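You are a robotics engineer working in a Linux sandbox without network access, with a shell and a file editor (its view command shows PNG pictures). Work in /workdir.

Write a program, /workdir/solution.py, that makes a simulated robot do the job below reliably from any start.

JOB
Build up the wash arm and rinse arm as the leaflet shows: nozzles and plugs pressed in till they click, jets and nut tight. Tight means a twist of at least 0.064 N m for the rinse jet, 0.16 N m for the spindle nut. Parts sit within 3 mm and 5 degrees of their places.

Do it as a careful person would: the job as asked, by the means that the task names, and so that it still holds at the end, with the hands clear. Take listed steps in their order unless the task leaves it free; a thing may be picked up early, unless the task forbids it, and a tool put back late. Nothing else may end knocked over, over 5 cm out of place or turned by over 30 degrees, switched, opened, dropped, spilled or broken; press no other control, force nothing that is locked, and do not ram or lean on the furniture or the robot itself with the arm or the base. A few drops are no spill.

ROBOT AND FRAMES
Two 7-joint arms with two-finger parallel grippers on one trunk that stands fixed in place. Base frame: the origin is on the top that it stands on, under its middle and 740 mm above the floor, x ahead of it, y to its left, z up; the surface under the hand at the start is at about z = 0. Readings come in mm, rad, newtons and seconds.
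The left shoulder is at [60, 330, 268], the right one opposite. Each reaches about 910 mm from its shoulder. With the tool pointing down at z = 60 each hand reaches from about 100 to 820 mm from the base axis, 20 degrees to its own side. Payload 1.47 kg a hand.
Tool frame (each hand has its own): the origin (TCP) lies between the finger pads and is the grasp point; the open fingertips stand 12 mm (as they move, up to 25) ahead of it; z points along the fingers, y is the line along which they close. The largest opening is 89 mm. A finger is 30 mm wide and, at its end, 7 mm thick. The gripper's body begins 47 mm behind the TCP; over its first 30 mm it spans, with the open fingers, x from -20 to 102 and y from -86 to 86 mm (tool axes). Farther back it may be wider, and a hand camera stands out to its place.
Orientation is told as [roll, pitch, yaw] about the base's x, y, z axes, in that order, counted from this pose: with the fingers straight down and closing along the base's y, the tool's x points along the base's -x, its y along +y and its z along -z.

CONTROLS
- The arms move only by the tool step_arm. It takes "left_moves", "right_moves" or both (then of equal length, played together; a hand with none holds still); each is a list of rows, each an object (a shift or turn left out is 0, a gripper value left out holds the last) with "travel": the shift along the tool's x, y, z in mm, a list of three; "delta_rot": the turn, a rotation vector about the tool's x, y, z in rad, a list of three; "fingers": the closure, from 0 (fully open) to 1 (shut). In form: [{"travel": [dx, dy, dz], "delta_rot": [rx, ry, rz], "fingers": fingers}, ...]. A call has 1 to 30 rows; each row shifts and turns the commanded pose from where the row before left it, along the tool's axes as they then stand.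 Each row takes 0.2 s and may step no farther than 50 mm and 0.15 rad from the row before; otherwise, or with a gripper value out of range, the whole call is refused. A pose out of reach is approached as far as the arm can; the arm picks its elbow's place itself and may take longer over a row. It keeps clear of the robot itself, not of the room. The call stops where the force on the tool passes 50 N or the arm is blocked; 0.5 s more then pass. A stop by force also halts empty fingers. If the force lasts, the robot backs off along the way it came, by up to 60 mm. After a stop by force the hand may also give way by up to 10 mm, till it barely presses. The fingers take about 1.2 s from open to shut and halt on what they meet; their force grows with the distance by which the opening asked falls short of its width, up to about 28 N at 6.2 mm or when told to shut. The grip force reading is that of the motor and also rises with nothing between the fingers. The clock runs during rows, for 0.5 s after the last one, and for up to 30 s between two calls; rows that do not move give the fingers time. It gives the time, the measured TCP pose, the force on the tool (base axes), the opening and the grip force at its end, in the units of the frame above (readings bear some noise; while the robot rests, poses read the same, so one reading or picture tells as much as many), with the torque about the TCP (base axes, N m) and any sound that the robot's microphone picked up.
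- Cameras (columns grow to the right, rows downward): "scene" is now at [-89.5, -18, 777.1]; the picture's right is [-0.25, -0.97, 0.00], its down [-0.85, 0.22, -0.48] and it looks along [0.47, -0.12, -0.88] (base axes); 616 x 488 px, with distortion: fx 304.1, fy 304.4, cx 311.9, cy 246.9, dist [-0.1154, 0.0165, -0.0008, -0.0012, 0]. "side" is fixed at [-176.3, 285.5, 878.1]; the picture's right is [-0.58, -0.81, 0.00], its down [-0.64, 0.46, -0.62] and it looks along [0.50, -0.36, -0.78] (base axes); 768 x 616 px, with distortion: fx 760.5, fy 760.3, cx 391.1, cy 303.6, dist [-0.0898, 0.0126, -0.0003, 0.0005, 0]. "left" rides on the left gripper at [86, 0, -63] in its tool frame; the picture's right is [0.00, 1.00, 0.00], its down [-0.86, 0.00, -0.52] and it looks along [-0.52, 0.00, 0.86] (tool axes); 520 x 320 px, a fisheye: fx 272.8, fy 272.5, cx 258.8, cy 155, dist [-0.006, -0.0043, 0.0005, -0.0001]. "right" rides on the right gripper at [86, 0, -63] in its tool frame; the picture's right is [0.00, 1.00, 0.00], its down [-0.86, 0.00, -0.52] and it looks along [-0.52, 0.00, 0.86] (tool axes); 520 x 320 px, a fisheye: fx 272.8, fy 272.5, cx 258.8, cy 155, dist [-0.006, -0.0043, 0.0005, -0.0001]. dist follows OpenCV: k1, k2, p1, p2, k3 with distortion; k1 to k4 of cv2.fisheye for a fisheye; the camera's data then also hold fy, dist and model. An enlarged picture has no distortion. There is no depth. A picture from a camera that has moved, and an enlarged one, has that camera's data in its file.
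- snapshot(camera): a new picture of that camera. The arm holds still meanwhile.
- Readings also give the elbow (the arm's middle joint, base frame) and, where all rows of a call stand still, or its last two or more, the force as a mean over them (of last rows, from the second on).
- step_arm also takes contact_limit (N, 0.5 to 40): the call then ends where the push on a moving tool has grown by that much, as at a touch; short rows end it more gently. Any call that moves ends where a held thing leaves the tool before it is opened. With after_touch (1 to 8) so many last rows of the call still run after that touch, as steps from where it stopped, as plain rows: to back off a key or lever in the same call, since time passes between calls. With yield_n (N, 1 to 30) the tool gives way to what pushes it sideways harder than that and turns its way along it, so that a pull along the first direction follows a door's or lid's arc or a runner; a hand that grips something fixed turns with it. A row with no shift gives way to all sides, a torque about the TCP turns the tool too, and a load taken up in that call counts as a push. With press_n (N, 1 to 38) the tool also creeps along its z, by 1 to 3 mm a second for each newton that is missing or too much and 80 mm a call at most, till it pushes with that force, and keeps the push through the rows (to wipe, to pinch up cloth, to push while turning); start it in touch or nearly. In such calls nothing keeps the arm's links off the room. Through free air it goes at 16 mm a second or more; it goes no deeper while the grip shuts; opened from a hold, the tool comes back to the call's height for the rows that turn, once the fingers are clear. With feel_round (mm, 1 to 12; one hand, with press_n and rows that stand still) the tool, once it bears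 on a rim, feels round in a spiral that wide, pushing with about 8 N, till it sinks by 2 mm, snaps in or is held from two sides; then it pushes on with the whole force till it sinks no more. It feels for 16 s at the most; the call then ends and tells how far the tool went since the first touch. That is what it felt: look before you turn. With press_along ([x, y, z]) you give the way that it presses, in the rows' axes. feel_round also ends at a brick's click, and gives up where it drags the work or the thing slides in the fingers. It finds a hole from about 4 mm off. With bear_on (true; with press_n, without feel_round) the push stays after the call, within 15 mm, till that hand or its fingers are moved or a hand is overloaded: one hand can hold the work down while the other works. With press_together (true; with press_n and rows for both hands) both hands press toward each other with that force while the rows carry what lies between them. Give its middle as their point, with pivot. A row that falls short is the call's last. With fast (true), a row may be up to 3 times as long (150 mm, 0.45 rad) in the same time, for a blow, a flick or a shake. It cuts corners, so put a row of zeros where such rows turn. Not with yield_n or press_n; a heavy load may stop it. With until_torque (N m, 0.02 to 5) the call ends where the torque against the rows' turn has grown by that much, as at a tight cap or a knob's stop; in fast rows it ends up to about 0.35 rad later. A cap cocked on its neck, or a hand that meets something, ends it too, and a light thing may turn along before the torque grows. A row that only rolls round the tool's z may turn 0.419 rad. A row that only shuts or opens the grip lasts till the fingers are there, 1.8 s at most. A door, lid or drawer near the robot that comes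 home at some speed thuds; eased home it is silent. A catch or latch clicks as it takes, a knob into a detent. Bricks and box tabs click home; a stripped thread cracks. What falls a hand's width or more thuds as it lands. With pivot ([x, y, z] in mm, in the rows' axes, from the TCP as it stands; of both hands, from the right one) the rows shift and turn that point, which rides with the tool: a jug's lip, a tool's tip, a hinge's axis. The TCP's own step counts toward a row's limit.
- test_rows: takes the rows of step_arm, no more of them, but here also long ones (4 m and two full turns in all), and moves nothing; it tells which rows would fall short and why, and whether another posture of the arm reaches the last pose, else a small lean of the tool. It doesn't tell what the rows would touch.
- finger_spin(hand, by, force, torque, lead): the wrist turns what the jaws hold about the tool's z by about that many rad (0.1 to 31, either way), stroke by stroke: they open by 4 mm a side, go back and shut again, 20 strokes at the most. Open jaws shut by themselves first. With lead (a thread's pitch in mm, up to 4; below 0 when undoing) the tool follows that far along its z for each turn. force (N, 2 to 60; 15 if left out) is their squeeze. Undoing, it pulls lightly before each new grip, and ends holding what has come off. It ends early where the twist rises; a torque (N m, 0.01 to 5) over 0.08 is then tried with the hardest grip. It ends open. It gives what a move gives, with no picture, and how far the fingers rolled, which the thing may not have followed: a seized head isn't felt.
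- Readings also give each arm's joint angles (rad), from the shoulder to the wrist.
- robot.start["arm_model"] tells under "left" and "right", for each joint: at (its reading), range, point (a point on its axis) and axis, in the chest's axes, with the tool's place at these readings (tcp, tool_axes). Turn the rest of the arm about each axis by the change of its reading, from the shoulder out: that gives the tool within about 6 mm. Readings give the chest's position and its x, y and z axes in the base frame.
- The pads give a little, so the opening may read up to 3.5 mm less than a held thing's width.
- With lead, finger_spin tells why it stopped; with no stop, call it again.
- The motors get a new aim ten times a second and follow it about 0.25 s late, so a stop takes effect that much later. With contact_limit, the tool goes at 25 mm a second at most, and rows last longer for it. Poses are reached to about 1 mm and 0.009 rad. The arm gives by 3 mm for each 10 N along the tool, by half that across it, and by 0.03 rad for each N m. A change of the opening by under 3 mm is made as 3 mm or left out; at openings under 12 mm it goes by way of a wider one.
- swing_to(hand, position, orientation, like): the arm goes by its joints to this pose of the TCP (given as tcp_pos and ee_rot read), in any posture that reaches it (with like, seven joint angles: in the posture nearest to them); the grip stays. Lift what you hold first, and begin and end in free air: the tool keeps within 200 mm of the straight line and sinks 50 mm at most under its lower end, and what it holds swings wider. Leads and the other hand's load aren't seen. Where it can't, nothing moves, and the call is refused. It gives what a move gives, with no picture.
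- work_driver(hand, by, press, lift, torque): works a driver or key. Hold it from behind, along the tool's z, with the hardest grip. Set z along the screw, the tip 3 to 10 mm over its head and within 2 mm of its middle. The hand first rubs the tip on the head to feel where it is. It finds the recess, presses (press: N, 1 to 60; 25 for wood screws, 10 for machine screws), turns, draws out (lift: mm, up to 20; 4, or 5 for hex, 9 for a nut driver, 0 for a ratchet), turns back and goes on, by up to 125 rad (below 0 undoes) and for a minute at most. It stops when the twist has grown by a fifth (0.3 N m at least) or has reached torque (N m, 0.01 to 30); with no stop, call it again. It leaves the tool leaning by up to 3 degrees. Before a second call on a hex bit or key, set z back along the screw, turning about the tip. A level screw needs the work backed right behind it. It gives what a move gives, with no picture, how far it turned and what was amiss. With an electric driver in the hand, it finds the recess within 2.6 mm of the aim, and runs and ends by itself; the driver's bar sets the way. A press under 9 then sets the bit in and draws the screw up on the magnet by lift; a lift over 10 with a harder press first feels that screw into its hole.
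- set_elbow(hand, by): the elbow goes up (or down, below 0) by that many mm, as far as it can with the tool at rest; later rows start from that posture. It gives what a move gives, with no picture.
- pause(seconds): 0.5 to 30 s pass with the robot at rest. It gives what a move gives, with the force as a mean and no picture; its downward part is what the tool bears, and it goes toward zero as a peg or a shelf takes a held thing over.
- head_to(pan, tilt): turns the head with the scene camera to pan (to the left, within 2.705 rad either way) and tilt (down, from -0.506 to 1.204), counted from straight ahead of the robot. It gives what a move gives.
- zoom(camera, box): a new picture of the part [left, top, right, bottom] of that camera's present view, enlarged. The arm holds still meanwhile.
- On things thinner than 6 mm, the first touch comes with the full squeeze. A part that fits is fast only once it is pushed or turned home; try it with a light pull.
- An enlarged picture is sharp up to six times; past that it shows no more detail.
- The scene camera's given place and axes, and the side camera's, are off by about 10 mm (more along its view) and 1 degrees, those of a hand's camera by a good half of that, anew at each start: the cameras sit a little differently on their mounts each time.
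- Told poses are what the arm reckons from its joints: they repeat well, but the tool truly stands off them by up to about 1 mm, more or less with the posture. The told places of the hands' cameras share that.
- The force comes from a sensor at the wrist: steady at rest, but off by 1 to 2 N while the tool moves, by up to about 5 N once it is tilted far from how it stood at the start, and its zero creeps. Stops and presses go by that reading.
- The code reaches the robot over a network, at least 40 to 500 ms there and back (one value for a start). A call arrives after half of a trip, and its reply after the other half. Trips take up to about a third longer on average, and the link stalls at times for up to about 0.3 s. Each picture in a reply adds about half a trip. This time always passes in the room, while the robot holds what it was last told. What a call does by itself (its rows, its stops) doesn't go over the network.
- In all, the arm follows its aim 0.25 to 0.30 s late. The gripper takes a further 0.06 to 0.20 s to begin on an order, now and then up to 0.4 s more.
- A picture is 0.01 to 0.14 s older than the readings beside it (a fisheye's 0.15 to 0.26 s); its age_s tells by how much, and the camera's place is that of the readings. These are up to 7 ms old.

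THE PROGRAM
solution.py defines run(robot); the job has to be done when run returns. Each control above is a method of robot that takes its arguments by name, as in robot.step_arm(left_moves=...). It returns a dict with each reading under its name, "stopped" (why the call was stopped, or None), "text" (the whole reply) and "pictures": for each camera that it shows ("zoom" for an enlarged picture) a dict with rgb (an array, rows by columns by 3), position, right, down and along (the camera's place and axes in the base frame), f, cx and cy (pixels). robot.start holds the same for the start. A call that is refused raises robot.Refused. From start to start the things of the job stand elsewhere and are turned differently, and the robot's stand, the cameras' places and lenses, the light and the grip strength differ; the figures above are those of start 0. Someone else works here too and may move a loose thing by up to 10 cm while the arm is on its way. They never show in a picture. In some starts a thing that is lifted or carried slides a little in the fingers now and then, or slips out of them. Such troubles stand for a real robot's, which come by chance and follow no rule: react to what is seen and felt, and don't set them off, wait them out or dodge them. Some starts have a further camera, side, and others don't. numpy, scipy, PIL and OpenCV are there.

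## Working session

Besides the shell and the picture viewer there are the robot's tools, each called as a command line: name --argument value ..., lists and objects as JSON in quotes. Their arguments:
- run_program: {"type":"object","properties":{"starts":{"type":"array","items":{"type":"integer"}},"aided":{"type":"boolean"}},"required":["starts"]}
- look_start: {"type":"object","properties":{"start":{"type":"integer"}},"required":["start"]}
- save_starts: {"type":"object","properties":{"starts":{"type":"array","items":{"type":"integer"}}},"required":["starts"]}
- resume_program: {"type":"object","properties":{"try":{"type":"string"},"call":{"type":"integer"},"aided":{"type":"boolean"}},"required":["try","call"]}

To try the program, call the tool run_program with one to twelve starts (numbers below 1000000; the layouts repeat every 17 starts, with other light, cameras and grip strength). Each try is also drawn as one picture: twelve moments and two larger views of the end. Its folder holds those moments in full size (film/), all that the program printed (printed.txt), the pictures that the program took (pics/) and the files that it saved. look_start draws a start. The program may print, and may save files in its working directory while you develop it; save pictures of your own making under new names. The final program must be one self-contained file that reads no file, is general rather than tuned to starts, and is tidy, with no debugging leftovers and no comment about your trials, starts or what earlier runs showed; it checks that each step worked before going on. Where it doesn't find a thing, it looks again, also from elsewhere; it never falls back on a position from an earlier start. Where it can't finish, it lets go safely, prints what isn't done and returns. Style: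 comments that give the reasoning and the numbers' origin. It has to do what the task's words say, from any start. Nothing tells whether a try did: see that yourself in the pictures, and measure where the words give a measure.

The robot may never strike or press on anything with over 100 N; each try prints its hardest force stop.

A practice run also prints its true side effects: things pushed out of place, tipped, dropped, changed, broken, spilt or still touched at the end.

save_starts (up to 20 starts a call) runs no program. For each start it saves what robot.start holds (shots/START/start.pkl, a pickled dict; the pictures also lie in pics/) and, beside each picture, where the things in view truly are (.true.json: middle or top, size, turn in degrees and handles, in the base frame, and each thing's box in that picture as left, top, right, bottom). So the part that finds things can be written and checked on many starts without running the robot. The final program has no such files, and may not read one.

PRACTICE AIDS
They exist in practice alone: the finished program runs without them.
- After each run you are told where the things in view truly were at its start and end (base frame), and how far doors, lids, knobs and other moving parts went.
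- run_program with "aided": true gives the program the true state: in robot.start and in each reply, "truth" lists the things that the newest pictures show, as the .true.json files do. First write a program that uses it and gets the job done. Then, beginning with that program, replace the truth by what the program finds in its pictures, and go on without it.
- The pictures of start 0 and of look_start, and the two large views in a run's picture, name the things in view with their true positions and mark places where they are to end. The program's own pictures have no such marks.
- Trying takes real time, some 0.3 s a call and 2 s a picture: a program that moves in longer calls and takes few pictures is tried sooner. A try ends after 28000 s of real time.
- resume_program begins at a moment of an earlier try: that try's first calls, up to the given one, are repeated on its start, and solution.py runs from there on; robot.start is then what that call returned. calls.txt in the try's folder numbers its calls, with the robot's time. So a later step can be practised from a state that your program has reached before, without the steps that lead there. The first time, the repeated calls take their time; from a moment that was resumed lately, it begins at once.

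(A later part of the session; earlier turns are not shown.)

```bash
cd /workdir && cat src/70_grasps.py
```

```text
# ---------------------------------------------------------------- planning grasps

# The tool's pitches at which a part is put down. Below -60 and above 34 degrees the hand's body meets the table.
PITCHES = (0, -15, 15, -30, 30, 34, -40, -48, -56, -60)
PAD_SPOTS = np.stack(np.meshgrid(np.arange(-14, 14.1, 0.5), [0], np.arange(-20, 4, 0.5)), -1).reshape(-1, 3)
PAD_GAP = 0.6       # between the pads' corners and the table, or a wall that a part lies against
WASH_ZONE, RINSE_ZONE = np.array([72, 245]), np.array([200, 80])        # where the fitted arms bar the way to the table
NEAREST_SPOT = 170      # nearer to the robot, its own arms hide the table from the head


class Way:
    """How a part is to be gripped and put down. The fingers take it by a `band`, or by its two ends where that is
    None. It is put down with the tool at `pitch` and its axis at `tilt` from upright. On its seat the pads end
    `pad_gap` above the band's lower edge; else the table is the limit."""

    def __init__(self, kind, band, pitch, tilt=0, pad_gap=None):
        self.pitch, self.tilt, self.by_ends = pitch, tilt, band is None
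        ends = kind.points[:, 2]
        middle, half, self.width = band or ((ends.min() + ends.max()) / 2, 4.0, float(np.ptp(ends)))
        self.middle = middle * UP
        self.line = half * (UP if self.by_ends else self.axes(0)[2])        # of contact, in the tool frame
        self.room = half - pad_gap if pad_gap else rest_on(kind, about_y(np.radians(tilt)), [0, 0], 0)(self.middle)[2] - PAD_GAP
        self.cost = 0.01 * abs(pitch) + 0.5 * (band != kind.bands[0])
        self.rolls = (0, 1.7, 3.4) if pad_gap and kind in (JET, NUT) else (0,)     # a thread is begun with half a turn
        self.least = 0.38       # the share of the line that has to be on the pads

    def axes(self, spin):
        """The tool's axes in the part's frame."""
        return aim(spin, 0, self.tilt) if self.by_ends else aim(spin, self.pitch + self.tilt)

    def grasp(self, part, spin, opening, *limits):
        """The grasp that has the line of contact well inside the pads, or None where too little of it is on them.
        Each of the limits is a direction in the tool frame, and how far the pads may stand out that way from the line's middle."""
        tip = tip_depth(self.width)
        spots = PAD_SPOTS + [0, 0, tip]
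        for way, room in limits + ((-aim(0, self.pitch)[2], self.room),):
            reach = max(np.abs(way[:2]) @ [FINGER_HALF, gape / 2 + 7] + way[2] * tip_depth(gape) for gape in (self.width, opening))
            spots = spots[spots @ way >= reach - room]
        points = spots[:, None] + np.linspace(-1, 1, 9)[:, None] * self.line
        inside = np.minimum(FINGER_HALF - np.abs(points[..., 0]), tip - points[..., 2])
        covered = ramp(inside, 0, 3).mean(1)
        worth = covered + 0.02 * np.minimum(inside[:, 4], 9) - 0.002 * np.abs(spots[:, 0])
        if not len(spots) or covered[worth.argmax()] < self.least:
            return None
        axes = self.axes(spin)
        return Grasp(part, Pose(self.middle - axes @ spots[worth.argmax()], axes), self, opening, self.cost + 2 * (1.2 - worth.max()))


class WallWay(Way):
    """For a part that has rolled against a wall. The pads close along the wall, on the part's ends, and set it straight
    as they shut. With the hand leaning away from the wall, they reach only about half way over the ends."""

    def __init__(self, part, wall, tilt):
        along = unit(np.cross(UP, wall.outward(part.pose.p))) @ part.pose.R
        self.skew = shortest_turn(UP, along * np.copysign(1, along[2]))
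        super().__init__(part.kind, None, 0, tilt)
        self.width, self.least = round(2 * float(np.abs((part.kind.points - self.middle) @ along).max()), 1), 0.13

    def axes(self, spin):
        return self.skew @ super().axes(spin)


class Grasp:
    """`hold` is the tool's pose in the part's frame. The fingers come to it with an `opening`."""

    def __init__(self, part, hold, way, opening, cost):
        self.part, self.hold, self.way, self.opening, self.cost = part, hold, way, opening, cost
        self.width, self.axes, self.hand = way.width, hold.R, None      # the axes stay as planned if the part slides

    def tool(self):
        return self.part.pose * self.hold

    def at(self, goal):
        """The poses that the tool takes up with the part in its goal."""
        return [goal * self.hold * Pose([0, 0, 0], about_z(roll)) for roll in self.way.rolls]

    def approach(self):
        """The pose from which the pads go down along the part's sides."""
        tool = self.tool()
        return tool + 22 * unit(UP - (UP @ tool.y) * tool.y)

    def load(self):
        balls = self.part.kind.balls
        return np.c_[self.hold.local(balls[:, :3]), balls[:, 3]]

    def has_room(self, tool, solids, tall):
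        """Whether the hand, open or shut, clears the solids at a pose, and the tall ones on its way up from there."""
        skin = tool(hand_skin(self.opening))
        return (apart(skin, solids, 0.3) and apart(tool(hand_skin(self.width)), solids, 0.3)
                and apart(skin + np.arange(12, 110, 12)[:, None, None] * UP, tall, 0.5))


class Planner:
    """Finds how a part can be taken and where it can be put down. Nothing moves."""

    def __init__(self, rig, scene):
        self.rig, self.scene = rig, scene
        self.comfort = np.inf       # the most that a posture may cost
        self.whim = 0.0             # chance is added to the costs when a step is tried again, so that it goes another way
        self.failed = []            # the hands and tool poses with which a part wasn't taken or put down after all

    def posture_cost(self, space, poses):
        if any(hand == space.hand and norm(pose.p - poses[-1].p) < 12 and norm(turn_of(pose.R.T @ poses[-1].R)) < 0.3
               for hand, pose in self.failed):
            return np.inf
        cost = space.entry(poses, self.rig.joints(space.hand))[1]
        return cost + self.whim * self.rig.rng.random() if cost < self.comfort else np.inf

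    def pinned(self, part, without):
        """Whether an arm lies on the part or hangs over it."""
        bars = [solid for bar in self.scene.loose + self.scene.built if bar.kind in ARMS and bar not in without
                and bar.heights()[1] > part.heights()[1] for solid in bar.solids()]
        skin = np.concatenate([solid.skin(4) for solid in part.solids()])
        return not apart(skin + np.arange(6, 130, 8)[:, None, None] * UP, bars, -2.5)

    def grasps(self, part, ways, without=()):
        """The grasps that the things round a part leave room for, the most upright first."""
        if self.pinned(part, without):
            return
        wall = self.scene.wall_by(part)
        solids, tall = self.scene.obstacles(part, *without, wall_gap=0.2 if wall else 5.0), self.scene.tall(part, *without)
        level_spin = np.degrees(heading(part.pose.R.T @ np.cross(UP, part.pose.z))) + 90
        options = []
        for way in ways:
            step = 2.5 if isinstance(way, WallWay) else 15
            for k, spin in enumerate((0, 180) if part.kind in ARMS else level_spin + np.arange(0, 360, step)):
                tool = part.pose.R @ way.axes(spin)
                lean, roll = np.degrees([np.arccos(np.clip(-tool[2, 2], -1, 1)), np.arcsin(min(abs(tool[2, 1]), 1))])
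                if lean < 67 and roll < 32:
                    options.append((0.01 * lean + 0.025 * roll + 0.05 * (k % 2), way, spin))
        for cost, way, spin in sorted(options, key=lambda option: option[0] + option[1].cost):
            if grasp := self.fitting(part, way, spin, solids, tall, wall):
                grasp.cost += cost
                yield grasp

    def fitting(self, part, way, spin, solids, tall, wall):
        """The deepest grasp that there is room for; the last one tried leaves a finger on the mat's edge."""
        axes, middle = part.pose.R @ way.axes(spin), part.pose(way.middle)
        height = middle[2] - max(part.heights()[0], self.scene.floor(part.pose.p)) - PAD_GAP
        beside = [(-wall.outward(middle) @ axes, wall.distance(middle) - gap) for gap in (4, PAD_GAP)] if wall else [(UP, np.inf)]
        for lift in (0, 2, 4, 6, MAT_TOP):
            for spare, limit in product((12, 6), beside):
                grasp = way.grasp(part, spin, way.width + spare, (-axes[2], height - lift), limit)
                if (grasp and grasp.has_room(grasp.tool(), solids, tall) and apart(grasp.approach()(hand_skin(grasp.opening)), solids, 1)
                        and all(apart(grasp.hold(hand_skin(gape)), part.kind.solids, 0.2) for gape in (way.width + 1, grasp.opening))):
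                    grasp.cost += 0.06 * (12 - spare)
                    return grasp
        return None

    def reachable(self, hand, grasps):
        """Those of the grasps that the arm can make, with a view of the part from above; the best of each dozen first."""
        while batch := list(islice(grasps, 12)):
            for grasp in batch:
                space = self.rig.space(hand, hand_balls(grasp.opening), alone=True)
                hover, target = space.above(grasp.approach()), grasp.tool()([0, 0, 20])
                grasp.hand = hand
                grasp.cost += 0.5 * self.posture_cost(space, [hover, grasp.approach(), grasp.tool()])
                grasp.cost += 2 * (not apart(np.linspace(target, hover(CAMERA_AT), 30), self.scene.tall(grasp.part), 8))
            yield from sorted((grasp for grasp in batch if grasp.cost < np.inf), key=lambda grasp: grasp.cost)

    def placings(self, grasp, goals, alone=True):
        """Those of a part's goal poses that the hand can put it in, the best first."""
        space = self.rig.space(grasp.hand, np.r_[hand_balls(grasp.width), grasp.load()], alone)
        solids, tall = self.scene.obstacles(grasp.part), self.scene.tall(grasp.part)
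        if not alone:
            other = OTHER[grasp.hand]
            solids += [s.moved(self.rig.pose(other)).grown(8) for s in finger_solids(self.rig.opening(other)) + BODY_SOLIDS]
        costs = [self.posture_cost(space, [space.above(goal * grasp.hold), *grasp.at(goal)])
                 if grasp.has_room(goal * grasp.hold, solids, tall) else np.inf for goal in goals]
        return [goals[i] for i in np.argsort(costs) if costs[i] < np.inf]

    def still_fits(self, grasp, goal):
        """Whether the hand can go straight on to within 3 mm of a goal, now that the part has slid in it."""
        tool, hand = goal * grasp.hold + 3 * UP, grasp.hand
        return (grasp.has_room(tool, self.scene.obstacles(grasp.part), self.scene.tall(grasp.part))
                and self.rig.space(hand).line(self.rig.joints(hand), [tool + 30 * UP, tool]) is not None)

    def ways_to(self, seat):
        """The ways of putting a part on its seat that the spindle and the other parts leave room for."""
        kind, ways = seat.kind, []
        solids, tall = self.scene.obstacles(seat.part, *self.scene.loose), self.scene.tall(seat.part, *self.scene.loose)
        for pitch in (0,) if seat.base.kind in ARMS or kind is NUT else PITCHES:
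            way = Way(kind, kind.bands[0], pitch, pad_gap=seat.pad_gap)
            grasp = way.grasp(None, 0, kind.width + 12)
            if grasp and any(grasp.has_room(goal * grasp.hold, solids, tall) for goal in seat.goals()):
                ways.append(way)
        return ways

    def ways_aside(self, part, upright):
        """A part that stands on its head is let go 20 degrees short of lying, and tips the rest of the way itself;
        that leaves room for a better grip. A jet would tip back from 24 degrees on, so it is given less."""
        kind, wall = part.kind, self.scene.wall_by(part)
        if upright:
            return [Way(kind, band, pitch) for band in kind.bands for pitch in PITCHES]
        if len(kind.bands) == 1:
            return []
        along_wall = wall and abs(part.pose.z @ unit(np.cross(UP, wall.outward(part.pose.p)))) > np.cos(np.radians(28))
        lying = 90 if part.tilt() < 150 else 103 if kind is JET else 110
        return ([Way(kind, band, pitch, tilt) for band in kind.bands for pitch in PITCHES for tilt in (lying, -lying)]
                + [Way(kind, None, 0, tilt) for tilt in (90, -90)]
                + [WallWay(part, wall, tilt) for tilt in (90, -90) if along_wall])

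    def to_seat(self, part, seat, without=()):
        """A grasp with which the part can be put on its seat as it lies, or None."""
        ways = self.ways_to(seat)
        for hand in seat.hands(self.scene.hands_for(part.pose.p)):
            failed = []
            for grasp in self.reachable(hand, (g for g in self.grasps(part, ways, without) if g.way not in failed)):
                if grasp.way not in failed:
                    if self.placings(grasp, seat.goals()):
                        return grasp
                    failed.append(grasp.way)
        return None

    def spots(self, part, wish):
        """Free, level places for a part, near `wish` and outside the arms' zones, the best first, each with a heading."""
        scene, kind = self.scene, part.kind
        grid = np.stack(np.meshgrid(np.arange(-230, 161, 15), np.arange(-450, 451, 15), [0]), -1).reshape(-1, 3)
        places = scene.eyes.bench(grid)
        solids = [solid for solid in scene.obstacles(part) if solid not in scene.fixtures[-2:]]
        found = []
        for yaw in np.arange(6) * np.pi / 6 if kind in ARMS else [0]:
            balls = places[:, None] + kind.balls[:, :3] @ about_z(yaw).T
            floors = scene.floor(balls[:, :, None] + (kind.balls[0, 3] + 6) * np.array([toward(k * np.pi / 3) for k in range(6)]))
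            balls[..., 2] = floors.max((1, 2))[:, None] + 6
            room = np.min([solid.distance(balls) for solid in solids], 0).min(1) - kind.balls[0, 3]
            offset = np.abs(scene.manifold.pose.local(balls)[..., :2])
            barred = (offset < WASH_ZONE).all(-1) | (offset < RINSE_ZONE).all(-1) & (kind in (JET, TOP_WASHER, NUT))
            cost = norm(level(places - wish)) / 350 - np.minimum(room, 45) / 25 + 0.5 * (floors[:, 0, 0] != MAT_TOP)
            usable = (np.ptp(floors, axis=(1, 2)) == 0) & (floors[:, 0, 0] <= MAT_TOP) & (room > 10) & ~barred.any(1)
            usable &= (balls[..., 0] > NEAREST_SPOT).all(1)
            found += [(cost[i], places[i] + floors[i, 0, 0] * UP, yaw) for i in np.flatnonzero(usable & (norm(level(places - part.pose.p)) > 40))]
        kept = []
        for _, place, yaw in sorted(found, key=lambda entry: entry[0]):
            if all(norm(place - other) > 45 for other, _ in kept):
                kept.append((place, yaw))
                yield kept[-1]

    def put_aside(self, grasp, wish, useful):
        """A pose at a free spot that the hand can put the part in and that is `useful`, or None."""
        kind, way = grasp.part.kind, grasp.way
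        for place, along in islice(self.spots(grasp.part, wish), 10):
            yaws = np.degrees(along) + np.array([0, 180]) if kind in ARMS else range(0, 360, 30)
            goals = [rest_on(kind, aim(yaw, way.pitch) @ grasp.axes.T, place, place[2]) for yaw in yaws]
            for goal in self.placings(grasp, goals)[:4 if way.tilt else 1]:
                if useful(Part(kind, goal, close=True)):
                    return goal
        return None

    def to_spot(self, part, upright, wish, useful, without=()):
        """A grasp and a goal pose that bring the part to a free spot, upright or on its side; or None."""
        for hand in self.scene.hands_for(part.pose.p):
            failed = []
            for grasp in self.reachable(hand, (g for g in self.grasps(part, self.ways_aside(part, upright), without) if g.way not in failed)):
                if grasp.way not in failed:
                    if goal := self.put_aside(grasp, wish, useful):
                        return grasp, goal
                    failed.append(grasp.way)
                if len(failed) == 3:
                    break
        return None

    def can_take(self, part, ways, hands, *without):
        return any(next(self.reachable(hand, islice(self.grasps(part, ways, without), 12)), None) for hand in hands)

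    def better_place(self, part, wish, useful, without=()):
        """The next move toward having the part upright at a `useful` spot. Where it can't be stood up from where
        it lies, or only with the arm twisted up, it is first laid down where it can."""
        def can_stand(laid):
            axes = shortest_turn(laid.pose.z, level(laid.pose.z)) @ laid.pose.R
            laid.pose = rest_on(laid.kind, axes, laid.pose.p, laid.heights()[0])
            return self.can_take(laid, self.ways_aside(laid, True), self.scene.hands_for(laid.pose.p), part)

        for self.comfort in (4.0, np.inf):
            if plan := self.to_spot(part, True, wish, useful, without) or self.to_spot(part, False, part.pose.p, can_stand, without):
                break
        self.comfort = np.inf
        return plan

    def on_bar(self, hand, bar, reach):
        """Grasps on a fitted arm, `reach` along it from the spindle, with the pads 14 mm down its sides."""
        kind = bar.kind
        band = kind.face - 7, 7, round(2 * float(np.interp(abs(reach), *kind.half_widths.T)), 1)
        solids, tall = self.scene.obstacles(bar), self.scene.tall(bar, *bar.carried)
        grasps = []
        for spin in (0, 180):
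            for pitch in (0, -20, 20):
                grasp = Way(kind, band, pitch, pad_gap=0.1).grasp(bar, spin, band[2] + 20)
                grasp.hold += [reach, 0, 0]
                # Its camera, which stands far out, is best turned away from the other hand.
                grasp.cost += 0.8 * (grasp.hold.x[0] * reach < 0)
                if grasp.has_room(grasp.tool(), solids, tall):
                    grasps.append(grasp)
        return self.reachable(hand, iter(grasps))
```

```bash
cd /workdir && cat src/75_handling.py
```

```text
# ---------------------------------------------------------------- handling

SPINDLE_TOP, SHOULDER_TOP = 146.4, 132.4        # the spindle is 8 mm thick between these heights, and 12 mm below
PITCH_OF_THREAD = 1.25                          # M8


class Hands:
    """Takes, carries and fits parts, and checks each of these steps."""

    def __init__(self, rig, eyes, scene, planner):
        self.rig, self.eyes, self.scene, self.planner = rig, eyes, scene, planner
        self.grip = dict.fromkeys(HANDS)        # the grasp that each hand has shut on
        self.zero = dict.fromkeys(HANDS)        # what its force sensor read when it last stood free at its present tilt
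        self.level_at = 0.0                     # the height at which the hand that holds a fitted arm keeps it level

    def confirm(self, hand, part, firmness, target=None, least=0.45):
        """Looks at a part from where the hand is, and gives its pose."""
        picture = self.eyes.shoot(hand, part.pose.p if target is None else target, min(part.kind.radius, 60) + 16)
        pose, share = self.scene.refit([picture], part, firmness)
        if share < least:
            part.close = False
            raise Trouble(f"the {part.kind.name} isn't where it should be")
        return pose

    def take(self, grasp):
        """Shuts a hand on a part, after a last look from just above it."""
        rig, hand, part = self.rig, grasp.hand, grasp.part
        print('take', hand, part, 'lean', np.degrees(angle_between(grasp.tool().z, -UP)).round(), (grasp.way.pitch, round(grasp.way.tilt), grasp.width), 'spot', grasp.hold.local(grasp.way.middle), grasp.opening, round(grasp.cost, 2))  #DEV
        self.planner.failed.append((hand, grasp.tool()))        # until it has worked
        rig.fingers(hand, grasp.opening)
        rig.go(hand, rig.space(hand).above(grasp.approach()), grasp.approach(), grasp.tool())
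        if part in self.scene.bars():   # on the spindle it lies level but may have swung; the two arms' reckonings differ a little
            firmness = upright(0.8, 0.05)
        else:                           # one picture can't tell height from distance, so the height is kept
            firmness = stiffness([2, 2, 0.05], [0.005, 0.005, 0.05])
        part.move(self.confirm(hand, part, firmness, grasp.tool()([0, 0, 20])))
        self.zero[hand] = rig.force(hand)

        tool, approach = grasp.tool(), grasp.approach()
        down = unit(tool.p - approach.p)
        # The arm's reckoning may be 1 mm off; where the pads have to go right down to the table, they feel for it.
        to_table = not apart(tool(hand_skin(grasp.opening)), self.scene.fixtures, PAD_GAP + 0.8)
        touched = rig.move(hand, [approach], 5, contact_limit=8)
        if not touched:
            rig.settle(hand, approach)
            touched = rig.feel(hand, down, 22 + 2.5 * to_table, [22], step=2)
        short = (tool.p - rig.pose(hand).p) @ down
        if touched and short > 2:
            part.close = False
            raise Trouble(f"the fingers met something beside the {part.kind.name}")
        if norm(tool.p - rig.pose(hand).p) > 5:
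            raise Trouble(f"the {hand} arm falls short of the {part.kind.name}")
        rig.settle(hand, tool + down * -(short + 0.5) * touched)
        print('  touched', touched, to_table, round(short, 2), rig.pose(hand).p - tool.p)  #DEV
        self.grip[hand] = grasp
        # Rubber goes oval in a full grip, and the seal has to stay round to pass over its boss.
        rig.fingers(hand, grasp.width - 5 if part.kind is SEAL else 0)
        rig.rest(hand, 1)
        print('  grip', rig.opening(hand), grasp.width, rig.state[hand + '_gripper_force'], rig.force(hand))  #DEV
        if not -7 < rig.opening(hand) - grasp.width < 2:
            part.close = False
            raise Trouble(f"the fingers didn't shut on the {part.kind.name}")
        self.planner.failed.pop()

    def back_out(self, hand):
        across = self.rig.pose(hand).y
        self.rig.shift(hand, unit(UP - (UP @ across) * across) * 20, 5)
        self.rig.rise(hand)

    def let_go(self, hand):
        grasp, self.grip[hand], self.rig.load[hand] = self.grip[hand], None, NO_BALLS
        self.rig.fingers(hand, grasp.opening)
        self.back_out(hand)

    def pick(self, grasp):
        rig, hand, part = self.rig, grasp.hand, grasp.part
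        rig.park(OTHER[hand])
        self.take(grasp)
        self.scene.loose.remove(part)
        skin = np.concatenate([solid.skin(4) for solid in part.solids()])
        for other in self.scene.loose:      # what leaned on it will now lie differently
            other.close &= apart(skin, other.solids(), 1.5)
        rig.load[hand], rig.heard = grasp.load(), ""
        rig.shift(hand, UP * 14, 3)
        rig.rise(hand)

    def held(self, grasp):
        """The part where the hand now holds it."""
        return Part(grasp.part.kind, self.rig.pose(grasp.hand) * grasp.hold.inverse(), close=True)

    def carry(self, grasp, goal, aside=0.0):
        """Brings a part over its goal. There, or shifted `aside`, it is looked at, as it may have slid or turned
        between the pads. Gives the picture."""
        rig, hand, kind = self.rig, grasp.hand, grasp.part.kind
        hover = rig.space(hand).above(goal * grasp.hold)
        rig.go(hand, hover + aside, hover, *grasp.at(goal), step=25 if kind in ARMS else 45)
        if rig.opening(hand) < grasp.width - 7 or kind is SEAL and "thud" in rig.heard:     # the fingers don't shut after the seal
            raise Dropped(f"the {kind.name} has left the fingers")
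        tool, start = rig.pose(hand), self.held(grasp).pose
        picture = self.eyes.shoot(hand, start.p - 12 * UP - aside / 2, min(kind.radius, 50) + 32)
        views, self.zero[hand] = [(picture, picture.hidden)], rig.force(hand)
        pose, share, _ = fit(views, kind.features, start, stiffness([0.7, 0.2, 0.7], [0.003, 0.03, 0.003], tool.R), (3, 2, 1.2, 0.8))
        print('  in hand', (pose.p - start.p) @ tool.R, np.degrees(turn_of(pose.R @ start.R.T)) @ tool.R, round(share, 2), 'w', rig.opening(hand), 'pic', picture.index)  #DEV
        LOG[picture.index]['held'] = (kind.name, start.p, start.R)  #DEV
        if share < (0.5 if kind is SEAL else 0.75):     # the squeezed seal never fits well
            firmness = stiffness([3, 0.2, 3], [0.003, 0.15, 0.003], tool.R)
            fits = [fit(views, kind.features, start.turned(turn(tool.y * angle), start.p) + -drop * UP, firmness, (4, 3, 2, 1.2, 0.8))
                    for angle in (0, -0.2, 0.2) for drop in np.arange(-3, 2 * kind.band + 4, 3)]
            slid = max(fits, key=lambda entry: entry[1])
            print('  slid?', (slid[0].p - start.p) @ tool.R, np.degrees(turn_of(slid[0].R @ start.R.T)) @ tool.R, round(slid[1], 2))  #DEV
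            if slid[1] > share + 0.15:
                pose, share, _ = slid
        if share > 0.55 and (norm(pose.p - start.p) > (3.5 if kind is SEAL else 1.8) or norm(turn_of(pose.R @ start.R.T)) > 0.035):
            grasp.hold = pose.inverse() * tool
            rig.load[hand] = grasp.load()
            if not self.planner.still_fits(grasp, goal):
                raise Trouble(f"the {kind.name} has slid in the fingers")
        return picture

    def height(self, grasp, goal):
        return self.rig.pose(grasp.hand).p[2] - (goal * grasp.hold).p[2]

    def lower(self, grasp, goal, to, wary=(), limit=3.0):
        """Lowers a part till it is `to` mm above its goal, or touches. Gives whether it touched."""
        height = self.height(grasp, goal)
        touched = height > to + 0.5 and self.rig.feel(grasp.hand, -UP, height - to, [height - at for at in wary], limit=limit)
        print('  lower', round(height, 1), '->', round(to, 1), touched, self.rig.pose(grasp.hand).p - (goal * grasp.hold).p, self.push(grasp.hand))  #DEV
        return touched

    def come_over(self, grasp, goal, height):
        """Lowers a part to some height straight above its goal. Gives whether it touched on the way."""
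        def aim_down():
            self.rig.settle(grasp.hand, goal * grasp.hold + self.height(grasp, goal) * UP)

        aim_down()
        if self.lower(grasp, goal, height):
            return True
        aim_down()
        return False

    def put_down(self, grasp, goal):
        part = grasp.part
        print('put down at', goal.p)  #DEV
        self.carry(grasp, goal)
        touched = self.come_over(grasp, goal, 8) or self.lower(grasp, goal, -6, [3, -3])
        if not touched and self.height(grasp, goal) > 5:
            self.planner.failed.append((grasp.hand, goal * grasp.hold))
            raise Trouble(f"the {grasp.hand} arm falls short of the table")
        part.pose, part.close = goal, not grasp.way.tilt        # one that lies may roll
        self.scene.loose.append(part)
        self.let_go(grasp.hand)
        if part.close:
            part.pose = self.confirm(grasp.hand, part, stiffness([2, 2, 0.05], [0.005, 0.005, 0.1]))

    def relocate(self, grasp, goal):
        self.pick(grasp)
        self.put_down(grasp, goal)

    def steady(self, hand, bar, reach, axes):
        """Holds a fitted arm by one end, as it would see-saw under 2 N, and swings it into line with some axes."""
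        grasp = next(self.planner.on_bar(hand, bar, reach), None)
        if not grasp:
            raise NoWay(f"the {hand} hand can't hold the {bar.kind.name}")
        self.take(grasp)
        swing, start = wrap(heading(axes[:, 0]) - heading(bar.pose.x)), self.rig.pose(hand)
        print('  swivel', np.degrees(swing))  #DEV
        arc = [start.turned(about_z(a), bar.pose.p) for a in np.linspace(0, swing, 2 + int(abs(swing) / 0.04))]
        if abs(swing) > 0.012 and self.rig.move(hand, arc[1:], 14, contact_limit=15):
            raise Trouble(f"the {bar.kind.name} doesn't turn freely")
        bar.move(Pose([*self.scene.manifold.pose.p[:2], bar.pose.p[2]], axes))
        self.scene.update_work()
        self.level_at = self.rig.pose(hand).p[2]

    def push(self, hand):
        return self.rig.force(hand) - self.zero[hand]

    def bear(self, hand, force):
        """Sets the push on a held part to so many newtons, straight down, so that a chamfer can lead it sideways.
        A hand that holds the arm's far end takes up its share of the lever, and keeps the arm level."""
        rig, holder = self.rig, OTHER[hand]
        change = force * UP - self.push(hand)
        changes = {hand: (change, 0)}
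        if self.grip[holder]:       # the arm tips about its washer's edge; a part that slides builds up 0.7 of the force
            near, far = (abs(self.grip[holder].part.pose.local(rig.pose(h).p)[0]) for h in (hand, holder))
            lever = 0.7 * (near - 20) / (far + 20)
            changes[holder] = lever * change[2] * UP - level(self.push(holder)), (self.level_at - rig.pose(holder).p[2]) * UP
        rig.nudge(changes)
        print('   bear', round(force, 1), rig.pose(hand).p, self.push(hand), *([round(rig.pose(holder).p[2] - self.level_at, 1), self.push(holder)] if self.grip[holder] else []))  #DEV

    def ease(self, hand, most, done=lambda: False):
        """Pushes harder by 4 N a step, up to `most`, till it is `done`. Gives whether it came to that."""
        at_most = 0
        for _ in range(30):
            push = self.push(hand)[2]
            at_most += push > most - 2
            if done() or at_most == 3:
                break
            self.bear(hand, min(max(push, 0) + 4, most))
        return done()

    def relax(self, hand):
        for _ in range(4):
            if norm(self.push(hand)) < 2.5 and not (self.grip[OTHER[hand]] and abs(self.push(OTHER[hand])[2]) > 3):
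                break
            self.bear(hand, 0)

    def is_fast(self, hand):
        """Tries a held part with a light pull. Lifting the rinse arm by it takes only a good newton."""
        self.relax(hand)
        self.rig.nudge({hand: (np.zeros(3), 4 * UP)})
        fast = self.push(hand)[2] < -1
        print('   pull', self.push(hand), fast)  #DEV
        self.rig.nudge({hand: (np.zeros(3), -4 * UP)})
        return fast

    def work_down(self, grasp, goal, to, wary=()):
        """Lowers a part on the spindle till it is `to` mm above its seat, and eases it past the edges that it catches on.
        The most is asked of the bush: its chamfer may have to push the wash arm's hub aside, which takes about 10 N."""
        for _ in range(25):
            if not self.lower(grasp, goal, to, wary, limit=4.5):        # rubbing along the spindle reads up to 4 N
                return
            past = max(self.height(grasp, goal) - 3, to + 0.5)
            freed = self.ease(grasp.hand, 20 if grasp.part.kind is BUSH else 10, lambda: self.height(grasp, goal) < past)
            self.relax(grasp.hand)
            if not freed:
                break
        raise Trouble(f"the {grasp.part.kind.name} doesn't go down the spindle")

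    def centre(self, grasp, thickness):
        """Touches the spindle with a part's bore from four sides, and goes to the middle of that."""
        rig, hand, kind = self.rig, grasp.hand, grasp.part.kind
        middle, play = rig.pose(hand), kind.bore - thickness
        across = unit(level(middle.y))
        for way in (across, np.cross(UP, across)):
            for limit in (2.0, 3.5):        # the force reads 1 to 2 N off in motion, so a touch that comes early is false
                ends = []
                for side in (1, -1):
                    if not rig.feel(hand, side * way, play + 7, step=1, limit=limit):
                        raise Trouble(f"the {kind.name} isn't round the spindle")
                    ends.append((rig.pose(hand).p - middle.p) @ way)
                print('  centre', np.round(ends, 2))  #DEV
                if ends[0] - ends[1] > 0.72 * play:
                    break
            middle = middle + np.mean(ends) * way
            rig.settle(hand, middle)

    def thread(self, grasp, goal):
        """Lowers a part over the spindle on to its seat. Where it ends up it has a millimetre of play or less, finer
        than the cameras tell; so it is first centred by touch, at a height where it has more."""
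        kind = grasp.part.kind
        top, shoulder = np.array([SPINDLE_TOP, SHOULDER_TOP]) + kind.middle - goal.p[2]
        height, thickness, steps = {SEAL: (20, 12, [9]), WASH_ARM: (6, 12, []), BUSH: (top - 7, 8, [shoulder, 20])
                                    }.get(kind, (top - 7, 8, [shoulder]))
        if self.height(grasp, goal) < height:       # it was taken where it had stuck
            self.rig.shift(grasp.hand, (height - self.height(grasp, goal)) * UP, 4)
        self.come_over(grasp, goal, top + 6)
        self.work_down(grasp, goal, height, [top])
        self.centre(grasp, thickness)
        self.scene.manifold.blend(Pose(level(self.held(grasp).pose.p), self.scene.manifold.pose.R))
        self.work_down(grasp, goal, 4.5, steps)
        self.lower(grasp, goal, -5, [3, -3])

    def enter(self, grasp, goal, rim, inside, force):
        """Leads a part's stem into its hole. At `rim` above the seat it would stand beside it, at `inside` it is in."""
        def height():
            return self.height(grasp, goal)

        if not self.come_over(grasp, goal, rim + 5):
            self.lower(grasp, goal, 0, [rim, inside])
        self.ease(grasp.hand, force, lambda: height() < inside - 2)
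        if height() > (rim + inside) / 2:
            self.find_hole(grasp.hand)
            self.bear(grasp.hand, force)
            print('   after', (self.rig.pose(grasp.hand).p - (goal * grasp.hold).p), self.push(grasp.hand))  #DEV

    def find_hole(self, hand):
        self.relax(hand)
        reply = self.rig.call("step_arm", **{hand + "_moves": [STILL] * 2}, press_n=8, feel_round=4)
        print('  feel_round', [l for l in reply['text'].splitlines() if not l.startswith(('left_', 'right_', 'chest', 'head pan', 'time_s')) and 'joints allow' not in l])  #DEV

    def press_in(self, grasp, goal):
        """Presses a nozzle or plug into the wash arm till it clicks. Its stem is 10 mm long."""
        rig, hand = self.rig, grasp.hand

        def clicked():
            return "snap" in rig.heard

        rig.heard = ""
        self.enter(grasp, goal, 10, 6.5, 10)
        self.ease(hand, 42, lambda: clicked() or self.height(grasp, goal) < -2.5)
        self.relax(hand)
        if not clicked() and self.height(grasp, goal) < 7:      # the pads slip at about 25 N, so the shut fingertips go on
            rig.fingers(hand, grasp.opening)
            rig.shift(hand, 30 * UP, 5)
            rig.fingers(hand, 0)
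            if rig.feel(hand, -UP, 24, step=1.5):
                self.ease(hand, 42, clicked)
                self.relax(hand)
        if not clicked():
            raise Trouble(f"the {grasp.part.kind.name} didn't click")

    def screw_in(self, grasp, goal, rim, thread, torque):
        """Sets a jet or the nut on its thread, which begins `thread` mm above its seat, and turns it tight. It first
        gets half a turn under a light push, so that it stands by itself when finger_spin opens the jaws."""
        rig, hand, kind = self.rig, grasp.hand, grasp.part.kind
        self.enter(grasp, goal, rim, thread + 0.5, 5)
        rows = rig.roll_room(hand, np.pi)
        rig.play(hand, rows + [STILL] * 2, until_torque=torque)
        print('   rolled', len(rows), rig.pose(hand).p, self.push(hand), rig.joints(hand))  #DEV
        if not self.is_fast(hand):
            raise Trouble(f"the {kind.name} didn't catch its thread")
        turned, whole = len(rows) * ROLL_STEP, 2 * np.pi * thread / PITCH_OF_THREAD
        while turned < whole + 6 * np.pi:
            reply = rig.call("finger_spin", hand=hand, by=24, force=15, torque=torque, lead=PITCH_OF_THREAD)
            turned += reply["fingers rolled"]
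            print('   spin', reply["fingers rolled"], reply.get('strokes'), (rig.pose(hand).p - (goal * grasp.hold).p), 'of', whole, turned)  #DEV
            if reply["stopped"]:
                break
        if "rose to the torque" not in (reply["stopped"] or ""):
            raise Trouble(f"the {kind.name} didn't come tight")
        if turned < whole - 2 * np.pi:
            rig.call("finger_spin", hand=hand, by=-min(whole + 2 * np.pi, 31), force=30, lead=-PITCH_OF_THREAD)
            raise Trouble(f"the {kind.name} came tight too early")
```

```bash
cd /workdir && cat src/40_motion.py
```

```text
# ---------------------------------------------------------------- planning moves

NO_BALLS = np.zeros((0, 4))
FIRST_MOVING, FIRST_ELBOW, FIRST_WRIST, FIRST_TOOL = 4, 11, 20, len(ARM_BALLS)     # places in the list of an arm's balls
JOINT_WEIGHT = np.array([1.0, 1.2, 0.8, 1.0, 0.6, 0.6, 0.3])
EASY_POSTURE = np.array([0.3, -0.1, 0.0, 2.0, 0.0, 1.3, 0.0])       # elbow up, hand down in front
# The hand high up ahead of its own shoulder. The first of these hides least from the head, the last needs least room.
PARKING = np.array([[q, -0.25, 0.05 - q, 1.75, 0.0, 1.55, 0.0] for q in (0.55, 0.3, 0.1, -0.1, -0.3)])


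class Space:
    """The room that one arm has while the other stands still.

    The whole arm keeps clear of the `room` and the `work`, and stays above all loose parts. Near the parts (`close`)
    the hand itself is left out of that, as its true shape is checked against them."""

    def __init__(self, hand, tool_balls, room, work, other_balls):
        self.hand, self.tool_balls, self.room, self.work = hand, tool_balls, room, work
        self.other, self.other_radii = other_balls

    def margins(self, centres, radii):
        """How far each ball is from the nearest thing, less the margin that it is given."""
        least = centres[..., 2] - CLUTTER_TOP - 6
        for solid in self.room + self.work:
            least = np.minimum(least, solid.distance(centres) - 14)
        return least - radii

    def clearance(self, q, close=False):
        centres, radii = arm_balls(self.hand, q, self.tool_balls)
        moving = slice(FIRST_MOVING, FIRST_TOOL if close else None)
        c, r = centres[..., moving, :], radii[moving]
        least = np.minimum(self.margins(c, r).min(-1), self.between(c, r, self.other, self.other_radii) - 15)
        for solid in self.room:     # the arm picks its elbow's place itself, so elbow and forearm get more room
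            least = np.minimum(least, (solid.distance(centres[..., FIRST_ELBOW:FIRST_WRIST + 4, :])
                                       - radii[FIRST_ELBOW:FIRST_WRIST + 4]).min(-1) - 25)
        if close:       # the hand may come near the other hand, but not near the other arm
            least = np.minimum(least, self.between(centres[..., FIRST_TOOL:, :], radii[FIRST_TOOL:],
                                                   self.other[:FIRST_TOOL], self.other_radii[:FIRST_TOOL]) - 12)
        own = self.between(centres[..., FIRST_WRIST:, :], radii[FIRST_WRIST:], centres[..., :FIRST_ELBOW, :], radii[:FIRST_ELBOW])
        folded = self.between(centres[..., FIRST_TOOL:, :], radii[FIRST_TOOL:],
                              centres[..., FIRST_ELBOW:FIRST_WRIST + 1, :], radii[FIRST_ELBOW:FIRST_WRIST + 1])
        # The robot's own guard holds the tool some 22 mm off the column under the shoulder.
        column = self.between(centres[..., FIRST_TOOL:, :], radii[FIRST_TOOL:],
                              centres[..., :FIRST_MOVING + 1, :], radii[:FIRST_MOVING + 1])
        return np.minimum(least, np.minimum(np.minimum(own, folded) - 10, column - 24))

    @staticmethod
    def between(a, a_radii, b, b_radii):
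        squares = (a * a).sum(-1)[..., :, None] + (b * b).sum(-1)[..., None, :] - 2 * a @ np.swapaxes(b, -1, -2)
        return (np.sqrt(np.maximum(squares, 0)) - a_radii[:, None] - b_radii).min((-1, -2))

    def above(self, pose):
        """The pose, raised till the tool is in free air. Beside a wall it has to draw away from that as well."""
        rises, away = np.arange(40, 230, 10)[:, None] * UP, level(nearest(self.room, pose.p).outward(pose.p))
        for shifts in (rises + aside * away for aside in (0, 20, 40)):
            free = self.margins(pose(self.tool_balls[:, :3]) + shifts[:, None], self.tool_balls[:, 3]).min(-1) > 4
            if free.any():
                return pose + shifts[free.argmax()]
        return pose + rises[-1]

    def costs(self, q, near):
        """How poor postures are: far from `near`, awkward, cramped, near a joint's end or near a singularity."""
        room = self.clearance(q, close=True)
        agility = np.linalg.svd(jacobian(self.hand, q), compute_uv=False)[..., -1]
        return (0.3 * norm((q - near) * JOINT_WEIGHT) + 0.6 * norm(((q - EASY_POSTURE) * JOINT_WEIGHT)[..., :6])
                + np.where(room > -3, np.maximum(25 - room, 0) / 15, np.inf)
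                + 4 * np.maximum(0.45 - joint_room(q), 0) + 25 * np.maximum(0.09 - agility, 0))

    def line(self, q, poses, close=True):
        """The posture after straight moves through the poses, or None where the arm can't make them."""
        floor = min(-5.0 if close else 0.0, float(self.clearance(q, close)) - 0.5)
        for pose in poses:
            path = follow(self.hand, q, pose)
            if path is None or self.clearance(path, close).min() < floor:
                return None
            q = path[-1]
        return q

    def entry(self, poses, near):
        """A posture in free air at poses[0] from which straight moves lead through the rest, and its cost."""
        q = postures(self.hand, poses[-1])
        q = q[(np.abs(q[:, 0]) < 2.6) & (np.abs(q[:, 2]) < 2.4) & (q[:, 3] > 0.55)]
        costs, tried = self.costs(q, near) if len(q) else [], []
        for i in np.argsort(costs):
            if costs[i] == np.inf or len(tried) == 5:
                break
            if all(np.abs(q[i] - other).max() > 0.2 for other in tried):
                start = self.line(q[i], poses[-2::-1])
                if start is not None and self.clearance(start) > 2.5 and self.line(start, poses[1:]) is not None:
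                    return start, costs[i]
                tried.append(q[i])
        return None, np.inf

    def free(self, a, b, floor):
        steps = 2 + int(np.abs((b - a) * JOINT_WEIGHT).sum() / 0.035)
        return self.clearance(np.linspace(a, b, steps)).min() >= floor

    def path(self, start, goal, rng):
        """Postures to swing through, each leg straight in the joints (two trees grown at random till they meet)."""
        floor = min(0.0, float(self.clearance(start)) - 2)
        if self.free(start, goal, floor):
            return [goal]
        trees = [([start], [-1]), ([goal], [-1])]
        for count in range(1500):
            grown, met = trees[count % 2], trees[1 - count % 2]
            spread = 0.25 + min(count, 300) / 300
            wish = np.clip(start + rng.random() * (goal - start) + rng.normal(size=7) * spread, JOINT_LOW + 0.15, JOINT_HIGH - 0.15)
            i = int(norm((np.array(grown[0]) - wish) * JOINT_WEIGHT).argmin())
            step = wish - grown[0][i]
            new = grown[0][i] + step * min(1, rng.uniform(0.15, 0.8) / norm(step * JOINT_WEIGHT))
            if self.clearance(new) < max(floor, -3) or not self.free(grown[0][i], new, floor):
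                continue
            grown[0].append(new)
            grown[1].append(i)
            j = int(norm((np.array(met[0]) - new) * JOINT_WEIGHT).argmin())
            if self.free(new, met[0][j], floor):
                legs = self.branch(grown, len(grown[0]) - 1)[::-1] + self.branch(met, j)
                return self.shortened(legs[::-1] if count % 2 else legs, floor)
        return None

    @staticmethod
    def branch(tree, i):
        nodes = []
        while i >= 0:
            nodes.append(tree[0][i])
            i = tree[1][i]
        return nodes

    def shortened(self, legs, floor):
        kept, i = [], 0
        while i < len(legs) - 1:
            i = next(j for j in range(len(legs) - 1, i, -1) if j == i + 1 or self.free(legs[i], legs[j], floor))
            kept.append(legs[i])
        return kept


# ---------------------------------------------------------------- the robot

STILL = {"travel": [0, 0, 0]}
ROLL_STEP = 0.25    # rad a row


def rows_between(start, goal, step):
    """The rows of a straight move, each of at most `step` mm, and turning in proportion."""
    twist = turn_of(start.R.T @ goal.R)
    count = 1 + int(max(norm(goal.p - start.p), 320 * norm(twist)) / step)
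    return [{"travel": (turn(twist * k / count).T @ start.local(goal.p) / count).tolist(), "delta_rot": (twist / count).tolist()}
            for k in range(count)]


class Rig:
    """The robot's controls in the base frame, with every move checked against the room first."""

    def __init__(self, robot):
        self.robot, self.state = robot, robot.start
        self.room, self.work = list(MAST), []               # what the arms keep clear of: the fixed and the built
        self.load = {hand: NO_BALLS for hand in HANDS}      # balls round what a hand carries, in its tool frame
        self.axes = {hand: self.pose(hand).R for hand in HANDS}     # as commanded; the measured ones lag by up to 0.01 rad
        self.rng = np.random.default_rng(0)
        self.heard = ""

    def call(self, control, **arguments):
        """A stop at a force or twist that was asked for is an outcome; any other stop is trouble."""
        try:
            reply = getattr(self.robot, control)(**arguments)
        except self.robot.Refused as refusal:
            raise NoWay(f"{control} was refused: {refusal}") from refusal
        if "left_tcp_pos" in reply:
            self.state = reply
        for hand in HANDS:
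            for row in arguments.get(hand + "_moves", ()):
                self.axes[hand] = self.axes[hand] @ turn(row.get("delta_rot", [0, 0, 0]))
            if reply.get("stopped") or arguments.get("hand") == hand:
                self.axes[hand] = self.pose(hand).R
        self.heard += "".join(line for line in reply["text"].splitlines() if line.startswith("heard"))
        stopped = reply.get("stopped") or ""
        if "left the tool" in stopped:
            raise Dropped(stopped)
        if stopped and "as was asked" not in stopped and not {"torque", "lead", "until_torque", "feel_round"} & set(arguments):
            raise Trouble(stopped)
        return reply

    def pose(self, hand):
        return Pose(self.state[hand + "_tcp_pos"], Rotation.from_euler("xyz", self.state[hand + "_ee_rot"]).as_matrix() @ TOOL_DOWN)

    def joints(self, hand):
        return np.array(self.state[hand + "_joint angles"], float)

    def opening(self, hand):
        return self.state[hand + "_gripper_width"]

    def force(self, hand):
        return np.array(self.state.get(hand + "_mean force", self.state[hand + "_contact_force"]), float)

    def tool_balls(self, hand):
        return np.concatenate([hand_balls(self.opening(hand)), self.load[hand]])

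    def space(self, hand, tool_balls=None, alone=False):
        """With `alone`, the other arm is taken to be parked."""
        other = OTHER[hand]
        balls = arm_balls(other, self.parking(other) if alone else self.joints(other), self.tool_balls(other))
        return Space(hand, self.tool_balls(hand) if tool_balls is None else tool_balls, self.room, self.work, balls)

    def play(self, hand, rows, **options):
        """Gives whether the rows ended at a touch."""
        return any(self.call("step_arm", **{hand + "_moves": rows[first:first + 30]}, **options)["stopped"]
                   for first in range(0, len(rows), 30))

    def rows(self, hand, poses, step):
        """The rows of straight moves through some poses."""
        lag = Pose([0, 0, 0], self.pose(hand).R.T @ self.axes[hand])
        way = [pose * lag for pose in (self.pose(hand), *poses)]
        return [row for a, b in zip(way, way[1:]) for row in rows_between(a, b, step)]

    def move(self, hand, poses, step, **options):
        if self.space(hand).line(self.joints(hand), poses) is None:
            raise NoWay(f"the {hand} arm has no room for a straight move")
        return self.play(hand, self.rows(hand, poses, step), **options)

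    def shift(self, hand, by, step=45.0, **options):
        return self.play(hand, self.rows(hand, [self.pose(hand) + by], step), **options)

    def nudge(self, changes):
        """For each hand, changes the force on the tool by a first vector and shifts it by a second. A pushed arm also
        gives sideways and tilts, which jams a peg, so that is made up for. A rest follows, so that the forces read true."""
        moves = {}
        for hand, (force, shift) in changes.items():
            J, axes = jacobian(hand, self.joints(hand)), self.axes[hand]
            give = J / JOINT_SPRINGS @ J[:3].T @ force
            travel = axes.T @ (shift - 1000 * give[:3]) - TOOL_GIVE @ axes.T @ force
            moves[hand + "_moves"] = [{"travel": (travel / 2).tolist(), "delta_rot": (-axes.T @ give[3:] / 2).tolist()}] * 2 + [STILL] * 2
        self.call("step_arm", **moves)

    def roll_room(self, hand, angle):
        """The rows that roll the tool clockwise by an angle, or by as much of it as the arm has room for."""
        space, q, tool, rows = self.space(hand), self.joints(hand), self.pose(hand), []
        while len(rows) * ROLL_STEP < angle:
            q = space.line(q, [tool * Pose([0, 0, 0], about_z((len(rows) + 1) * ROLL_STEP))])
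            if q is None:
                break
            rows.append({"delta_rot": [0, 0, ROLL_STEP]})
        return rows

    def settle(self, hand, goal):
        """Along each of the base's axes the tool sticks, and then slips by a millimetre or 0.009 rad. The readings
        show where that leaves it, so it is nudged along those axes where another such step brings it nearer."""
        for _ in range(4):
            now = self.pose(hand)
            shift, twist = goal.p - now.p, turn_of(goal.R @ now.R.T)
            shift, twist = shift * (np.abs(shift) > [0.6, 0.6, 0.8]), twist * (np.abs(twist) > 0.008)
            if not shift.any() and not twist.any():
                break
            self.play(hand, self.rows(hand, [Pose(now.p + shift, turn(twist) @ now.R)], 12) + [STILL])

    def feel(self, hand, way, length, wary=(), step=4.0, limit=3.0):
        """Goes along a direction till the tool touches something, and gives whether it did. Within 3 mm of the
        distances `wary` it creeps by 1 mm a row, as a stop takes effect a quarter of a second late."""
        steps = []
        while sum(steps) < length - 0.01:
            gone = sum(steps)
            steps.append(min(max(min([at - 3 - gone for at in wary if gone < at + 3] + [step]), 1), length - gone))
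        way = self.axes[hand].T @ way
        return self.play(hand, [{"travel": (way * step).tolist()} for step in steps], contact_limit=limit)

    def rest(self, hand, rows=2, **options):
        return self.play(hand, [STILL] * rows, **options)

    def fingers(self, hand, opening):
        if abs(opening - self.opening(hand)) > 1:
            self.play(hand, [{"fingers": float(np.clip(1 - opening / FULL_OPENING, 0, 1))}])

    def swing(self, hand, goal):
        """Goes through free air to a posture."""
        for _ in range(3):
            legs = self.space(hand).path(self.joints(hand), goal, self.rng)
            if legs is None:
                break
            try:
                for leg in legs:
                    self.swing_leg(hand, leg)
                return
            except NoWay:
                continue
        raise NoWay(f"the {hand} arm finds no path")

    def swing_leg(self, hand, goal, longest=0.7):
        """swing_to takes a short leg straight in the joints, as it was checked; on a long one it may pick a way of
        its own or refuse. So legs are cut up, and more finely where one is refused."""
        start = self.joints(hand)
        count = int(np.ceil(np.abs((goal - start) * [1, 1, 1, 1, 1, 1, 0.5]).max() / longest - 0.01))
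        for q in np.linspace(start, goal, count + 1)[1:]:
            pose = tool_pose(hand, q)
            try:
                self.call("swing_to", hand=hand, position=pose.p.tolist(), like=q.tolist(),
                          orientation=Rotation.from_matrix(pose.R @ TOOL_DOWN).as_euler("xyz").tolist())
            except NoWay:
                if longest < 0.2:
                    raise
                return self.swing_leg(hand, goal, longest / 2)

    def go(self, hand, *poses, step=45.0):
        """Goes through free air to the first pose, in a posture from which straight moves lead through the others.
        It goes straight, or up, across and down, where that is safe and leaves the arm about as well placed as a swing would."""
        space, now = self.space(hand), self.joints(hand)
        start, cost = space.entry(poses, now)
        ends = [self.pose(hand), poses[0]]
        top = max(pose.p[2] for pose in ends)
        for way in [ends[1:]] + [[*(pose + UP * (z - pose.p[2]) for pose in ends), ends[1]] for z in (top, top + 90)]:
            first = space.line(now, way, close=False)
            last = None if first is None else space.line(first, poses[1:])
            if last is not None and space.costs(last, now) < cost + 0.6:
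                self.play(hand, self.rows(hand, way, step))
                return
        if start is None:
            raise NoWay(f"the {hand} arm has no posture for this")
        self.swing(hand, start)

    def rise(self, hand):
        """Goes up into free air, or as far toward it as the arm can."""
        space, now = self.space(hand), self.pose(hand)
        if space.margins(now(space.tool_balls[:, :3]), space.tool_balls[:, 3]).min() < 0:
            way = space.above(now).p - now.p
            for share in np.arange(1, 0, -8 / norm(way)):
                if space.line(self.joints(hand), [now + share * way]) is not None:
                    self.shift(hand, share * way, 25)
                    return

    def parking(self, hand):
        """The posture that an arm has once it is parked."""
        now = self.joints(hand)
        postures = PARKING + np.eye(7)[6] * np.clip(now[6], -2.5, 2.5)
        space = Space(hand, self.tool_balls(hand), self.room, self.work, (SHOULDER[OTHER[hand]][None], np.zeros(1)))
        best = postures[np.minimum(space.clearance(postures), 1).argmax()]
        return now if np.abs(now - best).max() < 0.1 else best

    def park(self, hand):
        """Takes an arm out of the other's way and out of the head's view."""
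        if (self.parking(hand) != self.joints(hand)).any():
            self.swing(hand, self.parking(hand))
```

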